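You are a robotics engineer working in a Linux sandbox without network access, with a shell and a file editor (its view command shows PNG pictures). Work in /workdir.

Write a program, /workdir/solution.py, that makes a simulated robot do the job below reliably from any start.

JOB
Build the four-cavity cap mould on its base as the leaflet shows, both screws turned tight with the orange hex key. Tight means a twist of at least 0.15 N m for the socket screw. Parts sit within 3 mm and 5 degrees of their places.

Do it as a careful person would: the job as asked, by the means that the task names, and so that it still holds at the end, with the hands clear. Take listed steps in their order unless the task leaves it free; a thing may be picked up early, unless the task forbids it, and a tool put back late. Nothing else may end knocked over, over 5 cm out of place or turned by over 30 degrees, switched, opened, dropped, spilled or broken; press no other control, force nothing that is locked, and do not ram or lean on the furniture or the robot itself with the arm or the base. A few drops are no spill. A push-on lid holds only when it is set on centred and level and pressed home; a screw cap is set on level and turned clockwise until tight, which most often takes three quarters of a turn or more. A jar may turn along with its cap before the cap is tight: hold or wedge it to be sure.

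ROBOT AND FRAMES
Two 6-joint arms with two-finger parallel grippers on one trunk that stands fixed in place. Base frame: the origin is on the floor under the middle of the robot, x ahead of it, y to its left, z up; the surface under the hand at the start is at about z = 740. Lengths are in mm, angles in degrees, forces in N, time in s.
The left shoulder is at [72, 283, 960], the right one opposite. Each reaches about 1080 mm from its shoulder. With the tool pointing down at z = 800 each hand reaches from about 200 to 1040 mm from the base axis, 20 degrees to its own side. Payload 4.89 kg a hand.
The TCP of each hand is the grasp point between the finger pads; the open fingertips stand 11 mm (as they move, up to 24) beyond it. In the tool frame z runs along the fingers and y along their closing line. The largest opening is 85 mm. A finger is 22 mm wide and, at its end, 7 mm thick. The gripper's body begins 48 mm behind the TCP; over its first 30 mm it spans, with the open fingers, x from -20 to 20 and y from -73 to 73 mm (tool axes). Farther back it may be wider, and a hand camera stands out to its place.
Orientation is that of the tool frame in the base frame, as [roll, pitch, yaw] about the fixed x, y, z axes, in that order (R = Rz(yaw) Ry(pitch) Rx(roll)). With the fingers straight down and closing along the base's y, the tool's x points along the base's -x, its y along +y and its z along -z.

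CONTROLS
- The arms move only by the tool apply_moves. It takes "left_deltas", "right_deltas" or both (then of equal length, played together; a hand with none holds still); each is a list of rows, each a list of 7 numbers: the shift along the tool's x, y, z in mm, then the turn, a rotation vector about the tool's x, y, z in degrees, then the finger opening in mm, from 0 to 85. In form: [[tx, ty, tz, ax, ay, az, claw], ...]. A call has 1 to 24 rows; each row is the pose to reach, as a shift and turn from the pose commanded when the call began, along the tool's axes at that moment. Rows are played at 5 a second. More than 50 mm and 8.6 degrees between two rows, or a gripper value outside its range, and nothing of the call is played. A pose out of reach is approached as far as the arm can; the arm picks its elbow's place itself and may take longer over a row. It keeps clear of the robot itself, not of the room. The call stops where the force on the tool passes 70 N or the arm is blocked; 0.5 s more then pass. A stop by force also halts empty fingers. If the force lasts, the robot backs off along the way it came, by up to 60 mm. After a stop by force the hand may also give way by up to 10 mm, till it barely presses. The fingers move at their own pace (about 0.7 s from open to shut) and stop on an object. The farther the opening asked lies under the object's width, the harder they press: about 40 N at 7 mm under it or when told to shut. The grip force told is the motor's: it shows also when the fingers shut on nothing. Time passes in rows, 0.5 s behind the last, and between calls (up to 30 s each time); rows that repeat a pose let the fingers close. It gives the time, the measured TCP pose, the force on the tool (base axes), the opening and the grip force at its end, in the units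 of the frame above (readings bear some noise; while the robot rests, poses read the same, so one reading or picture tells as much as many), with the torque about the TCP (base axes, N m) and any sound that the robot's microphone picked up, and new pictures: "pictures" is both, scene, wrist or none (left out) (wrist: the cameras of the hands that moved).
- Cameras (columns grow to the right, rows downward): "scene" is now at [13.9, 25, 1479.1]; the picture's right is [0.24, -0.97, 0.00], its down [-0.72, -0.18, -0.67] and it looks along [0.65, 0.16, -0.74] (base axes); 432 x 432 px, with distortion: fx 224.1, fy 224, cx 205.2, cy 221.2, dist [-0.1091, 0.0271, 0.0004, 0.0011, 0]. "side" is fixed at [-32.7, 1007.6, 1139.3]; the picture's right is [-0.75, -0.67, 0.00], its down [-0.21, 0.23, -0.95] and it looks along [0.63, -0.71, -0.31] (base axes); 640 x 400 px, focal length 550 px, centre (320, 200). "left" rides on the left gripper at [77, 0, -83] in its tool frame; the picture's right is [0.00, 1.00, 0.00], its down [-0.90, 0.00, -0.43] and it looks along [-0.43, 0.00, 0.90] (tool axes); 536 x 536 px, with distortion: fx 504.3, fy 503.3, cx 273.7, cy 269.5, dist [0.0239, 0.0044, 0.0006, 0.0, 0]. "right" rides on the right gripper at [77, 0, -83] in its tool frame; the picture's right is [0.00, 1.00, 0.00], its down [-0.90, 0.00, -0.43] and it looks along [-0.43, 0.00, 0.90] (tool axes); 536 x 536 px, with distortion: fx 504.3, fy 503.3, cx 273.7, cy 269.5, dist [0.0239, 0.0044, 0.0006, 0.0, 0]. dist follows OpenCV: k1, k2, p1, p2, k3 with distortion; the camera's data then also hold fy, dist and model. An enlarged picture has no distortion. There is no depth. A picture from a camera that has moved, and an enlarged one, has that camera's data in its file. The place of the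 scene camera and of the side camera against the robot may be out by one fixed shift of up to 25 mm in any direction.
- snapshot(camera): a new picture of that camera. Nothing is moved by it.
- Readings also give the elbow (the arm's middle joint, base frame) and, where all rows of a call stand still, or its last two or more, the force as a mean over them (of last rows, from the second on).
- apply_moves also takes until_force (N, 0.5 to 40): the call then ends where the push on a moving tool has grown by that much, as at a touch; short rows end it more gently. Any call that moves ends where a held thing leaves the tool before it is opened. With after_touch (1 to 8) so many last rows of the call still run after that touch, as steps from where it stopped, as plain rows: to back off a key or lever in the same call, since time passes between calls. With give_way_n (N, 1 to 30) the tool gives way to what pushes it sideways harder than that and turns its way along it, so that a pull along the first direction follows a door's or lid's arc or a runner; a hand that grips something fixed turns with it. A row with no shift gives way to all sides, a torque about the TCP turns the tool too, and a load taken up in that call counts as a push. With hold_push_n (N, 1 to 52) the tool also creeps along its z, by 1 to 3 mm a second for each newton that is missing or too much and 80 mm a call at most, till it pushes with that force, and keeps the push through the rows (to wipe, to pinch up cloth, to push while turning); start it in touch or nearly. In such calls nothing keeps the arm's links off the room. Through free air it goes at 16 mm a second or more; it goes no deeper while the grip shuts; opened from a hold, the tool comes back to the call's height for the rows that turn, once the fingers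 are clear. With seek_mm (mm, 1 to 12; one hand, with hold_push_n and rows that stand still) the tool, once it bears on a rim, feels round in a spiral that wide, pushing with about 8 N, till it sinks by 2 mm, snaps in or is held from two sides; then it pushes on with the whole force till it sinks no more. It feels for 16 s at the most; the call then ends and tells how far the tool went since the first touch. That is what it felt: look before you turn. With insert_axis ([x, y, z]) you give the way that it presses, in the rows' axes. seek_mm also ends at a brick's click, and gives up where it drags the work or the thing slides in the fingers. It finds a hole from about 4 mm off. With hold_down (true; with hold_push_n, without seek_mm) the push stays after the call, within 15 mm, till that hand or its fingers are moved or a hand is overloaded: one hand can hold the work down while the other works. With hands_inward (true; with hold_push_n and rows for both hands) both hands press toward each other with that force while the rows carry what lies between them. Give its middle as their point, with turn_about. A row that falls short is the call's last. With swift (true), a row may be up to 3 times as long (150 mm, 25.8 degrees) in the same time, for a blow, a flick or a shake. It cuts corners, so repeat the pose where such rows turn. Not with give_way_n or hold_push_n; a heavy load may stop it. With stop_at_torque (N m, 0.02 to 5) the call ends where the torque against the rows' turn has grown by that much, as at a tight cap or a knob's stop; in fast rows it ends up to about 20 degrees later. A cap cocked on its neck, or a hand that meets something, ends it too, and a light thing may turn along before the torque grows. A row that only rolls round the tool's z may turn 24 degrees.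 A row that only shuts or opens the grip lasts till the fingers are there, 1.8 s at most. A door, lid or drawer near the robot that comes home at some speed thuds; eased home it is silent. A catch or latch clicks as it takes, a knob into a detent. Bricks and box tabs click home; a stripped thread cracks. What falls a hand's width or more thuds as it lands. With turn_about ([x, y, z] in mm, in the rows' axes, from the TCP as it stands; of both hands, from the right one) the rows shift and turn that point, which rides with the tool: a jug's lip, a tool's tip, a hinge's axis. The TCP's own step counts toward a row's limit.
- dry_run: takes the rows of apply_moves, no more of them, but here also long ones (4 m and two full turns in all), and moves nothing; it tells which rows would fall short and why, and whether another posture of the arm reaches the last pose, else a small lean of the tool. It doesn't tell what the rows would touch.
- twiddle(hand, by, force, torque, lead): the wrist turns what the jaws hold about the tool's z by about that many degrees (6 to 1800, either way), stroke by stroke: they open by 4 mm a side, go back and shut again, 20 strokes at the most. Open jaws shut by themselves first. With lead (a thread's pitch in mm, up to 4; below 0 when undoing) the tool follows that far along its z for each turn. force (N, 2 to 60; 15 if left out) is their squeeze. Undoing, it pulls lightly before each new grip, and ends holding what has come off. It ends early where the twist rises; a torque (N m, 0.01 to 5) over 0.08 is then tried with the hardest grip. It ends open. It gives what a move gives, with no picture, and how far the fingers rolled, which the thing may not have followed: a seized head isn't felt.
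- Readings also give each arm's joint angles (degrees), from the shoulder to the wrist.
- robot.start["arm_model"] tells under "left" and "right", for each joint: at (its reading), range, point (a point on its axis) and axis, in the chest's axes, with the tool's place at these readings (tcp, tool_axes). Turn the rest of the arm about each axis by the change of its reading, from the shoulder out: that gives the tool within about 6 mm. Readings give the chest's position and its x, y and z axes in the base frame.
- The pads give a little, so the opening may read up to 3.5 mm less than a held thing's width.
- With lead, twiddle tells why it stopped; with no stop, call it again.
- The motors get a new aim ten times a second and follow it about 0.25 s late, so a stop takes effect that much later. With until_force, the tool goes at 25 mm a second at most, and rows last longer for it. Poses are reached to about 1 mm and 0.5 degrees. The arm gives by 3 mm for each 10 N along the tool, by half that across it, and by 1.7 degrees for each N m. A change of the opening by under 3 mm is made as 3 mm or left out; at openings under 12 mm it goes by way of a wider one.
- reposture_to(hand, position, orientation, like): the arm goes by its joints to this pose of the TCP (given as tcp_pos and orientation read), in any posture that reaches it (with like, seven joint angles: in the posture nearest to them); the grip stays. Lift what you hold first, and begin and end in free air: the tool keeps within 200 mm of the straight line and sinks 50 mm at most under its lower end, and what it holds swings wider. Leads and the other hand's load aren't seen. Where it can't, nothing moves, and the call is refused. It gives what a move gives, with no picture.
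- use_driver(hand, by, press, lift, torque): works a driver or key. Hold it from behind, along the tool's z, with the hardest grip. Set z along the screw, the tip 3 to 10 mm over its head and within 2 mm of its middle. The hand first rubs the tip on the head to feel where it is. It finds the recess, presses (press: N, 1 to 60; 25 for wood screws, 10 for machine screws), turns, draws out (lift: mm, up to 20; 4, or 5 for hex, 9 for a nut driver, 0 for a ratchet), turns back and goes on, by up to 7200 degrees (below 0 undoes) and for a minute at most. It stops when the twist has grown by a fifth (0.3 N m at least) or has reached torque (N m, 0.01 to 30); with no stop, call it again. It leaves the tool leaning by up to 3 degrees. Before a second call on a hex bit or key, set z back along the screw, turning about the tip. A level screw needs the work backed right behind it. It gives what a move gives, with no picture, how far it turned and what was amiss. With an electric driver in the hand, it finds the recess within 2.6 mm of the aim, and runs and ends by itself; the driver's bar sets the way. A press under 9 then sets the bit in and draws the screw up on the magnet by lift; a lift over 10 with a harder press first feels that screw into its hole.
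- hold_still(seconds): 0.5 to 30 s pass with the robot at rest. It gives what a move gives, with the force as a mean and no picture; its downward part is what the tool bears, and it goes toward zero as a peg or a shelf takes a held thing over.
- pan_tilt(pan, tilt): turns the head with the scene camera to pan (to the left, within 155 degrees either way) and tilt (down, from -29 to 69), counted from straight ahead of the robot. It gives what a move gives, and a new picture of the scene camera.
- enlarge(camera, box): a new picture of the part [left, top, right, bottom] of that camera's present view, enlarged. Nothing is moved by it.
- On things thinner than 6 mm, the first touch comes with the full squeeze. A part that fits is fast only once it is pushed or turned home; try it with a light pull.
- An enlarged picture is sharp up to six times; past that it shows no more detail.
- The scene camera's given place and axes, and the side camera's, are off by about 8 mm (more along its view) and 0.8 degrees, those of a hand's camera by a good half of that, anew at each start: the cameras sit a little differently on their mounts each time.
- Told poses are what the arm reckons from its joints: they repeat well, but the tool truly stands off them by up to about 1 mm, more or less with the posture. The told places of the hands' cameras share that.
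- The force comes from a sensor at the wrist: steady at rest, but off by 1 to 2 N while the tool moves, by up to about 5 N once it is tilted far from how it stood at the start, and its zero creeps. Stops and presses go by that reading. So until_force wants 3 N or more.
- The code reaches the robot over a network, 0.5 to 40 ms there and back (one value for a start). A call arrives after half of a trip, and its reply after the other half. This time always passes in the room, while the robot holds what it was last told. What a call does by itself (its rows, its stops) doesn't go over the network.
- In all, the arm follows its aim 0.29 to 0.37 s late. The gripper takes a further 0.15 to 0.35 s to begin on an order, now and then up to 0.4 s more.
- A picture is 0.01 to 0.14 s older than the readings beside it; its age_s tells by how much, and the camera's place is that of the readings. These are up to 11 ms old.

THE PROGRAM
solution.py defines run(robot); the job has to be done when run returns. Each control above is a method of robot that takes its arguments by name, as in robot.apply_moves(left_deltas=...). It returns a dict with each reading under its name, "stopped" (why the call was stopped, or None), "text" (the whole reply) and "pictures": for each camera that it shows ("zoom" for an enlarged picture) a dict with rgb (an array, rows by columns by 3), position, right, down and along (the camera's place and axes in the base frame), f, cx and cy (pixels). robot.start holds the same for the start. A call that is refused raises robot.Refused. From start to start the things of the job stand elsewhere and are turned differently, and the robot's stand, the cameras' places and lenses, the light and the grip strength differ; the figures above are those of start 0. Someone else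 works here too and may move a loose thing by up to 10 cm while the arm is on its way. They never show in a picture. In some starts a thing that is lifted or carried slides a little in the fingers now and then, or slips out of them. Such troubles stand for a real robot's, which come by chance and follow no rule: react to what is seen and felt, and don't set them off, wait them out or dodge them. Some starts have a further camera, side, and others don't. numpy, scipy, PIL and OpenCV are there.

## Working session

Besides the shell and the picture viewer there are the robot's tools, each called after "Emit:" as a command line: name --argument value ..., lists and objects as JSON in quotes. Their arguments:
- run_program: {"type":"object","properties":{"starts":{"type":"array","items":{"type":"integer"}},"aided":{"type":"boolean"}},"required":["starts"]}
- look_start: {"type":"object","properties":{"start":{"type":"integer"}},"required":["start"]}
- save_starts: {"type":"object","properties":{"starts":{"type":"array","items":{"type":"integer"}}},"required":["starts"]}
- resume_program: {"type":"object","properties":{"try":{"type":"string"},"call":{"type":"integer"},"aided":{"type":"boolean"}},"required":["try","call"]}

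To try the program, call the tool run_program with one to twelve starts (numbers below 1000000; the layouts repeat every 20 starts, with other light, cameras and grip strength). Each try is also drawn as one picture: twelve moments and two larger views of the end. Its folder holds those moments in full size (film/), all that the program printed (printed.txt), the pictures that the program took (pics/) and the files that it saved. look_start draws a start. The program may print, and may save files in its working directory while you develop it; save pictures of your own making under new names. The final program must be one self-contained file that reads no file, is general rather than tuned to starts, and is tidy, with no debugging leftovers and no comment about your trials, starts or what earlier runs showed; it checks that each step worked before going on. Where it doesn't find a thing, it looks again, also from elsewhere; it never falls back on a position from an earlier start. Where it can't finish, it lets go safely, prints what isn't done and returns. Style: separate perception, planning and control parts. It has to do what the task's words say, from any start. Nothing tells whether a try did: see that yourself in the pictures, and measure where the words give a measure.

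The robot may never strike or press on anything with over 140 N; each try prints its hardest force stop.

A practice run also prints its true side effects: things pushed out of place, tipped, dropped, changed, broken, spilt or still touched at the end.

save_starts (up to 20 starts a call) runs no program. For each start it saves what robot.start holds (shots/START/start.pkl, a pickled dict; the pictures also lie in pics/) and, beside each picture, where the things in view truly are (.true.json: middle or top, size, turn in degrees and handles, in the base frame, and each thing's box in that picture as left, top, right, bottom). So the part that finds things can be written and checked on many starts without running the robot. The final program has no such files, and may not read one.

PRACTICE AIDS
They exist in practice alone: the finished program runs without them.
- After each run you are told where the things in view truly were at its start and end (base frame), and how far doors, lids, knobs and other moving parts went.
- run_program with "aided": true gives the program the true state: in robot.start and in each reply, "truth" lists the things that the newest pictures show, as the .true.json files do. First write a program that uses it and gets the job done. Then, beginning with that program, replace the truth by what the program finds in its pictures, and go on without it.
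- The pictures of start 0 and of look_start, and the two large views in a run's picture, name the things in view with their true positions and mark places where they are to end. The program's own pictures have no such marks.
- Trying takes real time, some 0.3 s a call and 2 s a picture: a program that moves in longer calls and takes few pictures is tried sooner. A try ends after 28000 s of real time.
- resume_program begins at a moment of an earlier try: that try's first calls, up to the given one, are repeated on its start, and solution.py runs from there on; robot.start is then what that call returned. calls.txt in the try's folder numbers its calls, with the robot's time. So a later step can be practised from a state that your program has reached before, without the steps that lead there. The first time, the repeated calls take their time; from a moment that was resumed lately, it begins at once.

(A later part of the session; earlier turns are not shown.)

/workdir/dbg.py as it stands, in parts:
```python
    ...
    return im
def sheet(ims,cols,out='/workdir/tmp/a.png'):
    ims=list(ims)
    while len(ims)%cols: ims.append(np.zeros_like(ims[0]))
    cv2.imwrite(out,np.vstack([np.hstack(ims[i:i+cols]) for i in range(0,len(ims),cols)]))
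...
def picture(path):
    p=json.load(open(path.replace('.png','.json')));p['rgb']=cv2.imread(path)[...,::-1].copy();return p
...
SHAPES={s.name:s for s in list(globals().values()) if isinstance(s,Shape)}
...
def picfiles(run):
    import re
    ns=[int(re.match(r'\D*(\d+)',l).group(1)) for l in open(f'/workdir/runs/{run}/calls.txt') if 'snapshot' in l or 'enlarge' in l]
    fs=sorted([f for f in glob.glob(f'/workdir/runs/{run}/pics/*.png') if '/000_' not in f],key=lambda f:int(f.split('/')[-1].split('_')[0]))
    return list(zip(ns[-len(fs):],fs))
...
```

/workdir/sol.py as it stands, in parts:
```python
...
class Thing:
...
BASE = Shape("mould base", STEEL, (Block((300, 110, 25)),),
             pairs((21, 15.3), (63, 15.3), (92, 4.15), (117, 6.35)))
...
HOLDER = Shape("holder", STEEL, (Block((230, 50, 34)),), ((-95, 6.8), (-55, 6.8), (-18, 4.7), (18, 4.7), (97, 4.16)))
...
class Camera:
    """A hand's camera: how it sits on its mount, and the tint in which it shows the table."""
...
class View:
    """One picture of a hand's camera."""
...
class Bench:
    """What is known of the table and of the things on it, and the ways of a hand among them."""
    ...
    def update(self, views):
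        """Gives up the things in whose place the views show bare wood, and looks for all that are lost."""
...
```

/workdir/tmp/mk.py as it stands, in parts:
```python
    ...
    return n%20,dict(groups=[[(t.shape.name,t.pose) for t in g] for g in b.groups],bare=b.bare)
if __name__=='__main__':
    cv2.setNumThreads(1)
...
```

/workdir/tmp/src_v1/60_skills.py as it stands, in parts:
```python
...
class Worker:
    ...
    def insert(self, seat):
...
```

Emit:
run_program --starts '[60,61,62,63,64,65,66,67,68,69,70,71]' --aided true

```text
start 60: the program ran to its end; ended at 489 s after 300 calls; force stops 0; side effects: none; picture: runs/034_start60/film.png
truly, at the start (base frame, mm): mould base middle [563.0, 207.0, 752.0], turned -105.0 degrees; core retainer plate middle [362.0, 450.0, 746.0], turned -89.0 degrees; stripper plate middle [524.0, 554.0, 746.0], turned -99.0 degrees; cavity plate middle [722.0, 572.0, 753.0], turned 76.0 degrees; core middle [688.0, 46.0, 764.0], turned 9.0 degrees; stripper ring middle [373.0, -118.0, 746.0], turned 98.0 degrees; core middle [347.0, 146.0, 764.0], turned -172.0 degrees; stripper ring middle [706.0, -229.0, 746.0], turned -107.0 degrees; core middle [431.0, -9.0, 764.0], turned 103.0 degrees; stripper ring middle [504.0, -53.0, 746.0], turned -118.0 degrees; core middle [419.0, -257.0, 764.0], turned 45.0 degrees; stripper ring middle [504.0, -205.0, 746.0], turned -47.0 degrees; guide pillar middle [615.0, -20.0, 783.0], turned -90.0 degrees; guide bush middle [410.0, 243.0, 756.0], turned 140.0 degrees; guide pillar middle [615.0, -60.0, 783.0], turned -90.0 degrees; guide bush middle [695.0, -29.0, 756.0], turned 23.0 degrees
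truly, at the end (base frame, mm): mould base middle [563.0, 207.0, 752.0], turned -105.0 degrees; core retainer plate middle [362.0, 450.0, 746.0], turned -89.0 degrees; stripper plate middle [560.0, 273.0, 771.0], turned 113.0 degrees; cavity plate middle [722.0, 572.0, 753.0], turned 76.0 degrees; core middle [548.0, 112.0, 778.0], turned -46.0 degrees; stripper ring middle [498.0, 53.0, 755.0], turned -121.0 degrees; core middle [347.0, 146.0, 764.0], turned -172.0 degrees; stripper ring middle [706.0, -229.0, 746.0], turned -107.0 degrees; core middle [431.0, -9.0, 764.0], turned 103.0 degrees; stripper ring middle [504.0, -53.0, 746.0], turned -118.0 degrees; core middle [419.0, -257.0, 764.0], turned 45.0 degrees; stripper ring middle [504.0, -205.0, 746.0], turned -47.0 degrees; guide pillar middle [637.0, 175.0, 746.0], turned -5.0 degrees; guide bush middle [410.0, 243.0, 756.0], turned 140.0 degrees; guide pillar middle [616.0, -61.0, 783.0], turned -90.0 degrees; guide bush middle [545.0, 158.0, 773.0], turned 74.0 degrees
71.0], 'size': [268.0, 56.0, 12.0], 'yaw': 113.0, 'tilt': 0, 'foot_top_z': [765.0, 777.0]}]
sprue bush 4 [618.08  14.51 739.56] []
The mould is built. | seeks 0 | real 1121 s

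start 61: the program ran to its end; ended at 517 s after 305 calls; force stops 0; side effects: none; picture: runs/034_start61/film.png
truly, at the start (base frame, mm): mould base middle [453.0, 212.0, 752.0], turned -90.0 degrees; core retainer plate middle [269.0, 523.0, 746.0], turned 97.0 degrees; stripper plate middle [394.0, 550.0, 746.0], turned -88.0 degrees; cavity plate middle [629.0, 508.0, 753.0], turned -165.0 degrees; core middle [293.0, 287.0, 764.0], turned 48.0 degrees; stripper ring middle [566.0, 224.0, 746.0], turned -103.0 degrees; core middle [306.0, -164.0, 764.0], turned -10.0 degrees; stripper ring middle [267.0, 177.0, 746.0], turned 39.0 degrees; core middle [374.0, 29.0, 764.0], turned 84.0 degrees; stripper ring middle [337.0, 98.0, 746.0], turned -6.0 degrees; core middle [588.0, -155.0, 764.0], turned 157.0 degrees; stripper ring middle [428.0, -66.0, 746.0], turned -27.0 degrees; guide pillar middle [516.0, -31.0, 783.0], turned -93.0 degrees; guide bush middle [272.0, -116.0, 756.0], turned 71.0 degrees; guide pillar middle [514.0, -71.0, 783.0], turned -93.0 degrees; guide bush middle [227.0, -194.0, 756.0], turned 86.0 degrees
truly, at the end (base frame, mm): mould base middle [453.0, 212.0, 752.0], turned -90.0 degrees; core retainer plate middle [269.0, 523.0, 746.0], turned 97.0 degrees; stripper plate middle [455.0, 213.0, 771.0], turned 130.0 degrees; cavity plate middle [629.0, 508.0, 753.0], turned -165.0 degrees; core middle [249.0, 282.0, 754.0], turned 113.0 degrees; stripper ring middle [566.0, 224.0, 746.0], turned -103.0 degrees; core middle [306.0, -164.0, 764.0], turned -10.0 degrees; stripper ring middle [267.0, 177.0, 746.0], turned 39.0 degrees; core middle [374.0, 29.0, 764.0], turned 84.0 degrees; stripper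 ring middle [451.0, 150.0, 773.0], turned 95.0 degrees; core middle [588.0, -155.0, 764.0], turned 157.0 degrees; stripper ring middle [428.0, -66.0, 746.0], turned -27.0 degrees; guide pillar middle [517.0, 428.0, 746.0], turned -128.0 degrees; guide bush middle [421.0, 83.0, 776.0], turned -14.0 degrees; guide pillar middle [514.0, -71.0, 783.0], turned -93.0 degrees; guide bush middle [227.0, -194.0, 756.0], turned 86.0 degrees
de pillar', 'centre': [517.0, 428.0, 746.0], 'size': [12.0, 12.0, 77.0], 'yaw': -128.0, 'tilt': 90, 'foot_top_z': [738.0, 754.0]}]
The mould is built. | seeks 0 | real 1153 s

start 62: the program ran to its end; ended at 423 s after 255 calls; force stops 0; side effects: none; picture: runs/034_start62/film.png
truly, at the start (base frame, mm): mould base middle [381.0, 87.0, 752.0], turned -31.0 degrees; core retainer plate middle [285.0, 435.0, 746.0], turned -94.0 degrees; stripper plate middle [446.0, 429.0, 746.0], turned 89.0 degrees; cavity plate middle [576.0, 420.0, 753.0], turned -85.0 degrees; core middle [374.0, -102.0, 764.0], turned -10.0 degrees; stripper ring middle [196.0, -125.0, 746.0], turned -6.0 degrees; core middle [446.0, -158.0, 764.0], turned -162.0 degrees; stripper ring middle [315.0, -104.0, 746.0], turned 85.0 degrees; core middle [469.0, -347.0, 764.0], turned 74.0 degrees; stripper ring middle [254.0, -253.0, 746.0], turned 24.0 degrees; core middle [382.0, -256.0, 764.0], turned -125.0 degrees; stripper ring middle [589.0, -25.0, 746.0], turned -165.0 degrees; guide pillar middle [526.0, -96.0, 783.0], turned -94.0 degrees; guide bush middle [274.0, -191.0, 756.0], turned 20.0 degrees; guide pillar middle [523.0, -136.0, 783.0], turned -94.0 degrees; guide bush middle [654.0, -160.0, 756.0], turned -85.0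 degrees
truly, at the end (base frame, mm): mould base middle [381.0, 87.0, 752.0], turned -31.0 degrees; core retainer plate middle [285.0, 435.0, 746.0], turned -94.0 degrees; stripper plate middle [372.0, 48.0, 771.0], turned -9.0 degrees; cavity plate middle [576.0, 420.0, 753.0], turned -85.0 degrees; core middle [374.0, -102.0, 764.0], turned -10.0 degrees; stripper ring middle [196.0, -125.0, 746.0], turned -6.0 degrees; core middle [299.0, 110.0, 777.0], turned 105.0 degrees; stripper ring middle [315.0, -104.0, 746.0], turned 85.0 degrees; core middle [469.0, -347.0, 764.0], turned 74.0 degrees; stripper ring middle [254.0, -253.0, 746.0], turned 24.0 degrees; core middle [382.0, -256.0, 764.0], turned -125.0 degrees; stripper ring middle [589.0, -25.0, 746.0], turned -165.0 degrees; guide pillar middle [518.0, -67.0, 778.0], turned -62.0 degrees; guide bush middle [274.0, -191.0, 756.0], turned 20.0 degrees; guide pillar middle [523.0, -136.0, 783.0], turned -94.0 degrees; guide bush middle [654.0, -160.0, 756.0], turned -85.0 degrees
uide pillar', 'centre': [518.0, -67.0, 778.0], 'size': [12.0, 12.0, 77.0], 'yaw': -62.0, 'tilt': 0, 'foot_top_z': [740.0, 817.0]}]
The mould is built. | seeks 0 | real 1052 s

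start 63: the program ran to its end; ended at 470 s after 285 calls; force stops 0; side effects: none; picture: runs/034_start63/film.png
truly, at the start (base frame, mm): mould base middle [514.0, 312.0, 752.0], turned -91.0 degrees; core retainer plate middle [302.0, 552.0, 746.0], turned 79.0 degrees; stripper plate middle [446.0, 649.0, 746.0], turned -89.0 degrees; cavity plate middle [545.0, 640.0, 753.0], turned -100.0 degrees; core middle [450.0, 42.0, 764.0], turned -141.0 degrees; stripper ring middle [646.0, 309.0, 746.0], turned -178.0 degrees; core middle [636.0, 200.0, 764.0], turned -73.0 degrees; stripper ring middle [418.0, 266.0, 746.0], turned -64.0 degrees; core middle [367.0, 74.0, 764.0], turned -107.0 degrees; stripper ring middle [395.0, 337.0, 746.0], turned 118.0 degrees; core middle [674.0, 133.0, 764.0], turned -92.0 degrees; stripper ring middle [453.0, -220.0, 746.0], turned -68.0 degrees; guide pillar middle [565.0, 114.0, 783.0], turned -86.0 degrees; guide bush middle [388.0, 134.0, 756.0], turned -73.0 degrees; guide pillar middle [568.0, 74.0, 783.0], turned -86.0 degrees; guide bush middle [315.0, 332.0, 756.0], turned -37.0 degrees
truly, at the end (base frame, mm): mould base middle [514.0, 312.0, 752.0], turned -91.0 degrees; core retainer plate middle [302.0, 552.0, 746.0], turned 79.0 degrees; stripper plate middle [446.0, 649.0, 746.0], turned -89.0 degrees; cavity plate middle [533.0, 356.0, 778.0], turned -147.0 degrees; core middle [450.0, 42.0, 764.0], turned -141.0 degrees; stripper ring middle [648.0, 315.0, 746.0], turned 171.0 degrees; core middle [637.0, 199.0, 764.0], turned -73.0 degrees; stripper ring middle [418.0, 266.0, 746.0], turned -64.0 degrees; core middle [333.0, 47.0, 754.0], turned -40.0 degrees; stripper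 ring middle [395.0, 337.0, 746.0], turned 118.0 degrees; core middle [674.0, 133.0, 764.0], turned -92.0 degrees; stripper ring middle [453.0, -220.0, 746.0], turned -68.0 degrees; guide pillar middle [565.0, 114.0, 783.0], turned -86.0 degrees; guide bush middle [490.0, 546.0, 751.0], turned 175.0 degrees; guide pillar middle [517.0, 429.0, 783.0], turned -50.0 degrees; guide bush middle [315.0, 332.0, 756.0], turned -37.0 degrees
guide bush', 'centre': [490.0, 546.0, 751.0], 'size': [24.0, 25.0, 32.0], 'yaw': 175.0, 'tilt': 83, 'foot_top_z': [735.0, 767.0]}]
The mould is built. | seeks 0 | real 1081 s

start 64: the program ran to its end; ended at 508 s after 308 calls; force stops 0; side effects: none; picture: runs/034_start64/film.png
truly, at the start (base frame, mm): mould base middle [510.0, 128.0, 752.0], turned -89.0 degrees; core retainer plate middle [306.0, 473.0, 746.0], turned -93.0 degrees; stripper plate middle [414.0, 448.0, 746.0], turned -84.0 degrees; cavity plate middle [555.0, 490.0, 753.0], turned 97.0 degrees; core middle [335.0, 105.0, 764.0], turned 37.0 degrees; stripper ring middle [427.0, -374.0, 746.0], turned -99.0 degrees; core middle [403.0, 25.0, 764.0], turned 160.0 degrees; stripper ring middle [374.0, -202.0, 746.0], turned -146.0 degrees; core middle [238.0, 102.0, 764.0], turned -8.0 degrees; stripper ring middle [586.0, -179.0, 746.0], turned -12.0 degrees; core middle [289.0, -14.0, 764.0], turned -178.0 degrees; stripper ring middle [309.0, -389.0, 746.0], turned -170.0 degrees; guide pillar middle [497.0, -145.0, 783.0], turned -86.0 degrees; guide bush middle [417.0, -120.0, 756.0], turned 116.0 degrees; guide pillar middle [500.0, -185.0, 783.0], turned -86.0 degrees; guide bush middle [305.0, -244.0, 756.0], turned -1.0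 degrees
truly, at the end (base frame, mm): mould base middle [510.0, 128.0, 752.0], turned -89.0 degrees; core retainer plate middle [306.0, 473.0, 746.0], turned -93.0 degrees; stripper plate middle [455.0, 394.0, 761.0], turned -125.0 degrees; cavity plate middle [555.0, 490.0, 753.0], turned 97.0 degrees; core middle [335.0, 105.0, 764.0], turned 37.0 degrees; stripper ring middle [427.0, -374.0, 746.0], turned -99.0 degrees; core middle [403.0, 25.0, 764.0], turned 160.0 degrees; stripper ring middle [374.0, -202.0, 746.0], turned -146.0 degrees; core middle [238.0, 102.0, 764.0], turned -8.0 degrees; stripper ring middle [599.0, -38.0, 746.0], turned -150.0 degrees; core middle [267.0, 50.0, 754.0], turned 63.0 degrees; stripper ring middle [309.0, -389.0, 746.0], turned -170.0 degrees; guide pillar middle [497.0, -145.0, 783.0], turned -86.0 degrees; guide bush middle [494.0, 222.0, 776.0], turned 73.0 degrees; guide pillar middle [542.0, 127.0, 803.0], turned -33.0 degrees; guide bush middle [305.0, -244.0, 756.0], turned -1.0 degrees
.0], 'size': [24.0, 25.0, 32.0], 'yaw': 73.0, 'tilt': 82, 'foot_top_z': [762.0, 790.0]}]
locating ring 2 [394.11 -14.41 740.06] []
The mould is built. | seeks 0 | real 1167 s

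start 65: the program ran to its end; ended at 440 s after 260 calls; force stops 0; side effects: none; picture: runs/034_start65/film.png
truly, at the start (base frame, mm): mould base middle [465.0, 249.0, 752.0], turned -4.0 degrees; core retainer plate middle [346.0, 526.0, 746.0], turned -91.0 degrees; stripper plate middle [472.0, 484.0, 746.0], turned -101.0 degrees; cavity plate middle [685.0, 482.0, 753.0], turned -18.0 degrees; core middle [442.0, 65.0, 764.0], turned 143.0 degrees; stripper ring middle [495.0, 6.0, 746.0], turned -169.0 degrees; core middle [338.0, 138.0, 764.0], turned -126.0 degrees; stripper ring middle [365.0, -1.0, 746.0], turned 134.0 degrees; core middle [474.0, -127.0, 764.0], turned -170.0 degrees; stripper ring middle [655.0, -129.0, 746.0], turned -84.0 degrees; core middle [364.0, -74.0, 764.0], turned -79.0 degrees; stripper ring middle [588.0, -352.0, 746.0], turned 176.0 degrees; guide pillar middle [565.0, -70.0, 783.0], turned -90.0 degrees; guide bush middle [591.0, 80.0, 756.0], turned 144.0 degrees; guide pillar middle [565.0, -110.0, 783.0], turned -90.0 degrees; guide bush middle [321.0, -220.0, 756.0], turned -166.0 degrees
truly, at the end (base frame, mm): mould base middle [465.0, 249.0, 752.0], turned -4.0 degrees; core retainer plate middle [346.0, 526.0, 746.0], turned -91.0 degrees; stripper plate middle [478.0, 446.0, 746.0], turned -117.0 degrees; cavity plate middle [685.0, 482.0, 753.0], turned -18.0 degrees; core middle [442.0, 65.0, 764.0], turned 143.0 degrees; stripper ring middle [495.0, 6.0, 746.0], turned -169.0 degrees; core middle [338.0, 138.0, 764.0], turned -126.0 degrees; stripper ring middle [365.0, -1.0, 746.0], turned 134.0 degrees; core middle [396.0, 281.0, 777.0], turned 15.0 degrees; stripper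 ring middle [655.0, -129.0, 746.0], turned -84.0 degrees; core middle [364.0, -74.0, 764.0], turned -79.0 degrees; stripper ring middle [588.0, -352.0, 746.0], turned 176.0 degrees; guide pillar middle [496.0, 71.0, 746.0], turned 31.0 degrees; guide bush middle [591.0, 80.0, 756.0], turned 144.0 degrees; guide pillar middle [565.0, -110.0, 783.0], turned -90.0 degrees; guide bush middle [331.0, -194.0, 751.0], turned 147.0 degrees
 90, 'foot_top_z': [739.0, 753.0]}]
guide bush the guide bush slipped out of the fingers
socket screw 15 [556.18 243.35 740.02] []
The mould is built. | seeks 0 | real 1086 s

start 66: the program ran to its end; ended at 546 s after 325 calls; force stops 0; side effects: none; picture: runs/034_start66/film.png
truly, at the start (base frame, mm): mould base middle [511.0, 185.0, 752.0], turned -95.0 degrees; core retainer plate middle [366.0, 428.0, 746.0], turned 92.0 degrees; stripper plate middle [471.0, 546.0, 746.0], turned -95.0 degrees; cavity plate middle [597.0, 504.0, 753.0], turned -99.0 degrees; core middle [377.0, 80.0, 764.0], turned 93.0 degrees; stripper ring middle [350.0, -255.0, 746.0], turned 79.0 degrees; core middle [396.0, 15.0, 764.0], turned 121.0 degrees; stripper ring middle [493.0, -165.0, 746.0], turned -100.0 degrees; core middle [320.0, 94.0, 764.0], turned -149.0 degrees; stripper ring middle [408.0, -221.0, 746.0], turned 29.0 degrees; core middle [624.0, 97.0, 764.0], turned 112.0 degrees; stripper ring middle [556.0, -154.0, 746.0], turned 131.0 degrees; guide pillar middle [636.0, -24.0, 783.0], turned -81.0 degrees; guide bush middle [625.0, 262.0, 756.0], turned 57.0 degrees; guide pillar middle [642.0, -63.0, 783.0], turned -81.0 degrees; guide bush middle [407.0, 252.0, 756.0], turned -125.0 degrees
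truly, at the end (base frame, mm): mould base middle [511.0, 185.0, 752.0], turned -95.0 degrees; core retainer plate middle [366.0, 428.0, 746.0], turned 92.0 degrees; stripper plate middle [471.0, 546.0, 746.0], turned -95.0 degrees; cavity plate middle [556.0, 251.0, 798.0], turned 119.0 degrees; core middle [377.0, 80.0, 764.0], turned 93.0 degrees; stripper ring middle [350.0, -255.0, 746.0], turned 79.0 degrees; core middle [454.0, 91.0, 789.0], turned 130.0 degrees; stripper ring middle [493.0, -165.0, 746.0], turned -100.0 degrees; core middle [320.0, 94.0, 764.0], turned -149.0 degrees; stripper ring middle [505.0, 123.0, 771.0], turned 107.0 degrees; core middle [624.0, 97.0, 764.0], turned 112.0 degrees; stripper ring middle [556.0, -154.0, 746.0], turned 131.0 degrees; guide pillar middle [636.0, -24.0, 783.0], turned -81.0 degrees; guide bush middle [625.0, 262.0, 756.0], turned 57.0 degrees; guide pillar middle [522.0, 302.0, 784.0], turned -17.0 degrees; guide bush middle [428.0, 224.0, 751.0], turned -154.0 degrees
0], 'size': [33.0, 33.0, 12.0], 'yaw': 107.0, 'tilt': 23, 'foot_top_z': [759.0, 782.0]}]
socket screw 17 [519.56 276.35 740.34] []
The mould is built. | seeks 0 | real 1246 s

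start 67: the program ran to its end; ended at 485 s after 288 calls; force stops 0; side effects: none; picture: runs/034_start67/film.png
truly, at the start (base frame, mm): mould base middle [392.0, 184.0, 752.0], turned 168.0 degrees; core retainer plate middle [301.0, 434.0, 746.0], turned 89.0 degrees; stripper plate middle [474.0, 522.0, 746.0], turned -79.0 degrees; cavity plate middle [607.0, 444.0, 753.0], turned -83.0 degrees; core middle [372.0, -214.0, 764.0], turned 99.0 degrees; stripper ring middle [601.0, 203.0, 746.0], turned 13.0 degrees; core middle [614.0, -15.0, 764.0], turned -26.0 degrees; stripper ring middle [303.0, -61.0, 746.0], turned 67.0 degrees; core middle [630.0, -133.0, 764.0], turned -64.0 degrees; stripper ring middle [270.0, -4.0, 746.0], turned -3.0 degrees; core middle [530.0, -331.0, 764.0], turned -79.0 degrees; stripper ring middle [470.0, 16.0, 746.0], turned -89.0 degrees; guide pillar middle [565.0, -70.0, 783.0], turned -90.0 degrees; guide bush middle [433.0, -352.0, 756.0], turned 129.0 degrees; guide pillar middle [565.0, -110.0, 783.0], turned -90.0 degrees; guide bush middle [526.0, 21.0, 756.0], turned 44.0 degrees
truly, at the end (base frame, mm): mould base middle [392.0, 184.0, 752.0], turned 168.0 degrees; core retainer plate middle [301.0, 434.0, 746.0], turned 89.0 degrees; stripper plate middle [474.0, 522.0, 746.0], turned -79.0 degrees; cavity plate middle [657.0, 384.0, 753.0], turned -83.0 degrees; core middle [372.0, -214.0, 764.0], turned 99.0 degrees; stripper ring middle [466.0, 182.0, 771.0], turned 65.0 degrees; core middle [614.0, -15.0, 764.0], turned -26.0 degrees; stripper ring middle [303.0, -61.0, 746.0], turned 67.0 degrees; core middle [630.0, -133.0, 764.0], turned -64.0 degrees; stripper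 ring middle [270.0, -4.0, 746.0], turned -3.0 degrees; core middle [500.0, -255.0, 754.0], turned -90.0 degrees; stripper ring middle [470.0, 16.0, 746.0], turned -89.0 degrees; guide pillar middle [565.0, -70.0, 783.0], turned -90.0 degrees; guide bush middle [470.0, 141.0, 775.0], turned 150.0 degrees; guide pillar middle [297.0, 188.0, 803.0], turned 51.0 degrees; guide bush middle [526.0, 21.0, 756.0], turned 44.0 degrees
guide pillar', 'centre': [297.0, 188.0, 803.0], 'size': [12.0, 12.0, 77.0], 'yaw': 51.0, 'tilt': 0, 'foot_top_z': [765.0, 842.0]}]
The mould is built. | seeks 0 | real 1128 s

start 68: the program ran to its end; ended at 446 s after 263 calls; force stops 0; side effects: none; picture: runs/034_start68/film.png
truly, at the start (base frame, mm): mould base middle [459.0, 278.0, 752.0], turned -89.0 degrees; core retainer plate middle [253.0, 723.0, 746.0], turned -99.0 degrees; stripper plate middle [395.0, 613.0, 746.0], turned -93.0 degrees; cavity plate middle [566.0, 677.0, 753.0], turned 60.0 degrees; core middle [553.0, 373.0, 764.0], turned 136.0 degrees; stripper ring middle [340.0, 393.0, 746.0], turned -83.0 degrees; core middle [306.0, 160.0, 764.0], turned 0.0 degrees; stripper ring middle [335.0, 2.0, 746.0], turned -71.0 degrees; core middle [389.0, 81.0, 764.0], turned 14.0 degrees; stripper ring middle [225.0, 136.0, 746.0], turned -177.0 degrees; core middle [251.0, -153.0, 764.0], turned 178.0 degrees; stripper ring middle [296.0, 71.0, 746.0], turned 176.0 degrees; guide pillar middle [518.0, 82.0, 783.0], turned -96.0 degrees; guide bush middle [641.0, -24.0, 756.0], turned 156.0 degrees; guide pillar middle [514.0, 42.0, 783.0], turned -96.0 degrees; guide bush middle [259.0, -9.0, 756.0], turned -74.0 degrees
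truly, at the end (base frame, mm): mould base middle [459.0, 278.0, 752.0], turned -89.0 degrees; core retainer plate middle [467.0, 219.0, 771.0], turned -172.0 degrees; stripper plate middle [395.0, 613.0, 746.0], turned -93.0 degrees; cavity plate middle [566.0, 677.0, 753.0], turned 60.0 degrees; core middle [553.0, 373.0, 764.0], turned 136.0 degrees; stripper ring middle [340.0, 393.0, 746.0], turned -83.0 degrees; core middle [243.0, 192.0, 764.0], turned 4.0 degrees; stripper ring middle [335.0, -3.0, 746.0], turned -65.0 degrees; core middle [389.0, 81.0, 764.0], turned 14.0 degrees; stripper ring middle [225.0, 136.0, 746.0], turned -177.0 degrees; core middle [251.0, -153.0, 764.0], turned 178.0 degrees; stripper ring middle [296.0, 71.0, 746.0], turned 176.0 degrees; guide pillar middle [489.0, 395.0, 771.0], turned 90.0 degrees; guide bush middle [641.0, -24.0, 756.0], turned 156.0 degrees; guide pillar middle [514.0, 42.0, 783.0], turned -96.0 degrees; guide bush middle [259.0, -9.0, 756.0], turned -74.0 degrees
uide pillar', 'centre': [489.0, 395.0, 771.0], 'size': [12.0, 12.0, 77.0], 'yaw': 90.0, 'tilt': 90, 'foot_top_z': [764.0, 778.0]}]
The mould is built. | seeks 0 | real 1050 s

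start 69: the program ran to its end; ended at 514 s after 309 calls; force stops 0; side effects: none; picture: runs/034_start69/film.png
truly, at the start (base frame, mm): mould base middle [429.0, 94.0, 752.0], turned -90.0 degrees; core retainer plate middle [255.0, 412.0, 746.0], turned -74.0 degrees; stripper plate middle [391.0, 417.0, 746.0], turned -89.0 degrees; cavity plate middle [554.0, 360.0, 753.0], turned -97.0 degrees; core middle [552.0, -16.0, 764.0], turned -170.0 degrees; stripper ring middle [272.0, -93.0, 746.0], turned -173.0 degrees; core middle [260.0, 123.0, 764.0], turned 88.0 degrees; stripper ring middle [567.0, 59.0, 746.0], turned 13.0 degrees; core middle [400.0, -249.0, 764.0], turned -150.0 degrees; stripper ring middle [257.0, 35.0, 746.0], turned 18.0 degrees; core middle [306.0, -252.0, 764.0], turned -5.0 degrees; stripper ring middle [246.0, -235.0, 746.0], turned -114.0 degrees; guide pillar middle [497.0, -106.0, 783.0], turned -66.0 degrees; guide bush middle [336.0, 120.0, 756.0], turned 80.0 degrees; guide pillar middle [514.0, -143.0, 783.0], turned -66.0 degrees; guide bush middle [267.0, -20.0, 756.0], turned 143.0 degrees
truly, at the end (base frame, mm): mould base middle [429.0, 94.0, 752.0], turned -90.0 degrees; core retainer plate middle [255.0, 412.0, 746.0], turned -74.0 degrees; stripper plate middle [431.0, 325.0, 766.0], turned -158.0 degrees; cavity plate middle [554.0, 360.0, 753.0], turned -97.0 degrees; core middle [471.0, 104.0, 789.0], turned -96.0 degrees; stripper ring middle [272.0, -93.0, 746.0], turned -173.0 degrees; core middle [260.0, 123.0, 764.0], turned 88.0 degrees; stripper ring middle [567.0, 59.0, 746.0], turned 13.0 degrees; core middle [400.0, -249.0, 764.0], turned -150.0 degrees; stripper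 ring middle [343.0, 64.0, 746.0], turned 15.0 degrees; core middle [306.0, -252.0, 764.0], turned -5.0 degrees; stripper ring middle [246.0, -235.0, 746.0], turned -114.0 degrees; guide pillar middle [497.0, -107.0, 783.0], turned -67.0 degrees; guide bush middle [345.0, 101.0, 751.0], turned 35.0 degrees; guide pillar middle [410.0, 139.0, 771.0], turned -133.0 degrees; guide bush middle [267.0, -20.0, 756.0], turned 143.0 degrees
per plate', 'centre': [431.0, 325.0, 766.0], 'size': [268.0, 56.0, 12.0], 'yaw': -158.0, 'tilt': 4, 'foot_top_z': [752.0, 781.0]}]
The mould is built. | seeks 0 | real 1155 s

start 70: the program ran to its end; ended at 510 s after 305 calls; force stops 0; side effects: none; picture: runs/034_start70/film.png
truly, at the start (base frame, mm): mould base middle [489.0, 202.0, 752.0], turned 119.0 degrees; core retainer plate middle [270.0, 485.0, 746.0], turned -95.0 degrees; stripper plate middle [393.0, 559.0, 746.0], turned -82.0 degrees; cavity plate middle [590.0, 604.0, 753.0], turned 135.0 degrees; core middle [364.0, -9.0, 764.0], turned -89.0 degrees; stripper ring middle [268.0, 125.0, 746.0], turned -9.0 degrees; core middle [220.0, -119.0, 764.0], turned 109.0 degrees; stripper ring middle [251.0, 29.0, 746.0], turned -85.0 degrees; core middle [310.0, -85.0, 764.0], turned 87.0 degrees; stripper ring middle [389.0, -93.0, 746.0], turned 50.0 degrees; core middle [250.0, -181.0, 764.0], turned -127.0 degrees; stripper ring middle [329.0, 110.0, 746.0], turned 115.0 degrees; guide pillar middle [532.0, -12.0, 783.0], turned -97.0 degrees; guide bush middle [307.0, 190.0, 756.0], turned 75.0 degrees; guide pillar middle [527.0, -52.0, 783.0], turned -97.0 degrees; guide bush middle [308.0, 280.0, 756.0], turned 87.0 degrees
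truly, at the end (base frame, mm): mould base middle [489.0, 202.0, 752.0], turned 119.0 degrees; core retainer plate middle [486.0, 230.0, 771.0], turned -152.0 degrees; stripper plate middle [393.0, 559.0, 746.0], turned -82.0 degrees; cavity plate middle [590.0, 604.0, 753.0], turned 135.0 degrees; core middle [364.0, -9.0, 764.0], turned -89.0 degrees; stripper ring middle [268.0, 125.0, 746.0], turned -9.0 degrees; core middle [220.0, -119.0, 764.0], turned 109.0 degrees; stripper ring middle [251.0, 29.0, 746.0], turned -85.0 degrees; core middle [310.0, -85.0, 764.0], turned 87.0 degrees; stripper ring middle [389.0, -93.0, 746.0], turned 50.0 degrees; core middle [425.0, 17.0, 754.0], turned -25.0 degrees; stripper ring middle [414.0, 134.0, 746.0], turned 100.0 degrees; guide pillar middle [519.0, 39.0, 746.0], turned 119.0 degrees; guide bush middle [307.0, 190.0, 756.0], turned 75.0 degrees; guide pillar middle [527.0, -52.0, 783.0], turned -97.0 degrees; guide bush middle [524.0, 151.0, 774.0], turned -1.0 degrees
-2.0, 'tilt': 66, 'foot_top_z': [756.0, 791.0]}]
sprue bush 12 [488.81 201.92 739.6 ] []
socket screw 13 [445.2  282.02 739.6 ] []
The mould is built. | seeks 0 | real 1156 s

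start 71: the program ran to its end; ended at 468 s after 285 calls; force stops 0; side effects: none; picture: runs/034_start71/film.png
truly, at the start (base frame, mm): mould base middle [432.0, 231.0, 752.0], turned -90.0 degrees; core retainer plate middle [293.0, 360.0, 746.0], turned 88.0 degrees; stripper plate middle [323.0, 649.0, 746.0], turned -91.0 degrees; cavity plate middle [534.0, 587.0, 753.0], turned 75.0 degrees; core middle [219.0, 57.0, 764.0], turned -91.0 degrees; stripper ring middle [572.0, 252.0, 746.0], turned -150.0 degrees; core middle [382.0, -131.0, 764.0], turned -32.0 degrees; stripper ring middle [242.0, 191.0, 746.0], turned 175.0 degrees; core middle [478.0, -199.0, 764.0], turned 153.0 degrees; stripper ring middle [433.0, 7.0, 746.0], turned -140.0 degrees; core middle [279.0, -217.0, 764.0], turned 156.0 degrees; stripper ring middle [352.0, 13.0, 746.0], turned 124.0 degrees; guide pillar middle [532.0, 55.0, 783.0], turned -87.0 degrees; guide bush middle [553.0, 117.0, 756.0], turned -70.0 degrees; guide pillar middle [535.0, 16.0, 783.0], turned -87.0 degrees; guide bush middle [412.0, -55.0, 756.0], turned -14.0 degrees
truly, at the end (base frame, mm): mould base middle [432.0, 231.0, 752.0], turned -90.0 degrees; core retainer plate middle [293.0, 360.0, 746.0], turned 88.0 degrees; stripper plate middle [343.0, 633.0, 746.0], turned -104.0 degrees; cavity plate middle [534.0, 587.0, 753.0], turned 75.0 degrees; core middle [219.0, 57.0, 764.0], turned -91.0 degrees; stripper ring middle [572.0, 252.0, 746.0], turned -150.0 degrees; core middle [382.0, -131.0, 764.0], turned -32.0 degrees; stripper ring middle [318.0, 221.0, 752.0], turned 132.0 degrees; core middle [478.0, -199.0, 764.0], turned 153.0 degrees; stripper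 ring middle [433.0, 7.0, 746.0], turned -140.0 degrees; core middle [420.0, 182.0, 777.0], turned 155.0 degrees; stripper ring middle [352.0, 13.0, 746.0], turned 124.0 degrees; guide pillar middle [532.0, 55.0, 783.0], turned -89.0 degrees; guide bush middle [528.0, 269.0, 750.0], turned 59.0 degrees; guide pillar middle [535.0, 16.0, 783.0], turned -87.0 degrees; guide bush middle [412.0, -55.0, 756.0], turned -14.0 degrees
0], 'size': [30.0, 30.0, 48.0], 'yaw': 155.0, 'tilt': 89, 'foot_top_z': [756.0, 798.0]}]
locating ring 9 [432.18 231.08 740.23] []
The mould is built. | seeks 0 | real 1094 s
```

```bash
cd /workdir && echo '{}' > cfg.json; grep -h "^table" runs/034*/log.txt | cut -c1-90 | awk 'NR%2==1' | sed 's/np.float64//g' | cut -c1-60; grep -hv "^  \|^#\|^table\|\[\|built" runs/034*/log.txt | sort | uniq -c; cat > tmp/ev.py <<'E'
import sys; sys.path.insert(0,'/workdir')
from dbg import *
import os
def events():
    out=[]
    for d in sorted(glob.glob('/workdir/runs/034*')):
        run=os.path.basename(d);pf=dict(picfiles(run))
        for i,ev in enumerate(pickle.load(open(d+'/events.pkl','rb'))):
            ev['id']=f'{run[-2:]}.{i}';ev['pf']=pf;out.append(ev)
    return out
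def load(ev):
    st=ev['state'];b=Bench();b.table,b.bare,b.borders=st['table'],st['bare'],st['borders']
    b.groups,b.lost=[[[Thing(SHAPES[n],p) for n,p in g] for g in st[k]] for k in ('groups','lost')]
    b.mould,b.holder=[next(g for g in b.groups+b.lost if g[0].shape is s) for s in (BASE,HOLDER)]
    cam=Camera();cam.__dict__.update(st['arms'][st['side']]['cam'])
    return b,*[[View(picture(ev['pf'][n]),cam,85) for n,_ in ev.get(k,[])] for k in ('far','near')]
if __name__=='__main__':
    E=events();print(len(E));ims=[]
    for ev in sorted(E,key=lambda e:e['shape']):
        if 'truth' in ev and SHAPES[ev['shape']].round: continue
        b,far,near=load(ev)
        im=cv2.resize(far[1].rgb[:470,33:503,::-1],(200,200),interpolation=cv2.INTER_AREA);cv2.putText(im,ev['id']+' '+ev['shape'][:10],(3,14),0,.45,(0,255,255));ims.append(im)
    sheet(ims,9)
E
python3 tmp/ev.py
```

```text
table [(739.5568269220303), (739.1717842449717)]
table [(740.4035957613356), (738.9854091402119)]
table [(739.7634930548775), (739.073165073911)]
table [(740.1492588021268), (739.6577102712054)]
table [(740.0551649645716), (738.7314480401618)]
table [(740.0192759738376), (739.9927920346917)]
table [(740.3384640429308), (738.5877555423077)]
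table [(740.4889276666858), (738.8720104117671)]
table [(739.6242427937939), (739.2024702031289)]
table [(739.8605640228998), (739.1090332677868)]
table [(739.5989093937886), (739.3291169193826)]
table [(740.2292941058043), (738.7640338297923)]
      1 cavity plate the cavity plate is not where it was
      1 core the core is not where it was
      1 guide bush the guide bush slipped out of the fingers
      1 stripper ring the left arm has no clear way
92
```

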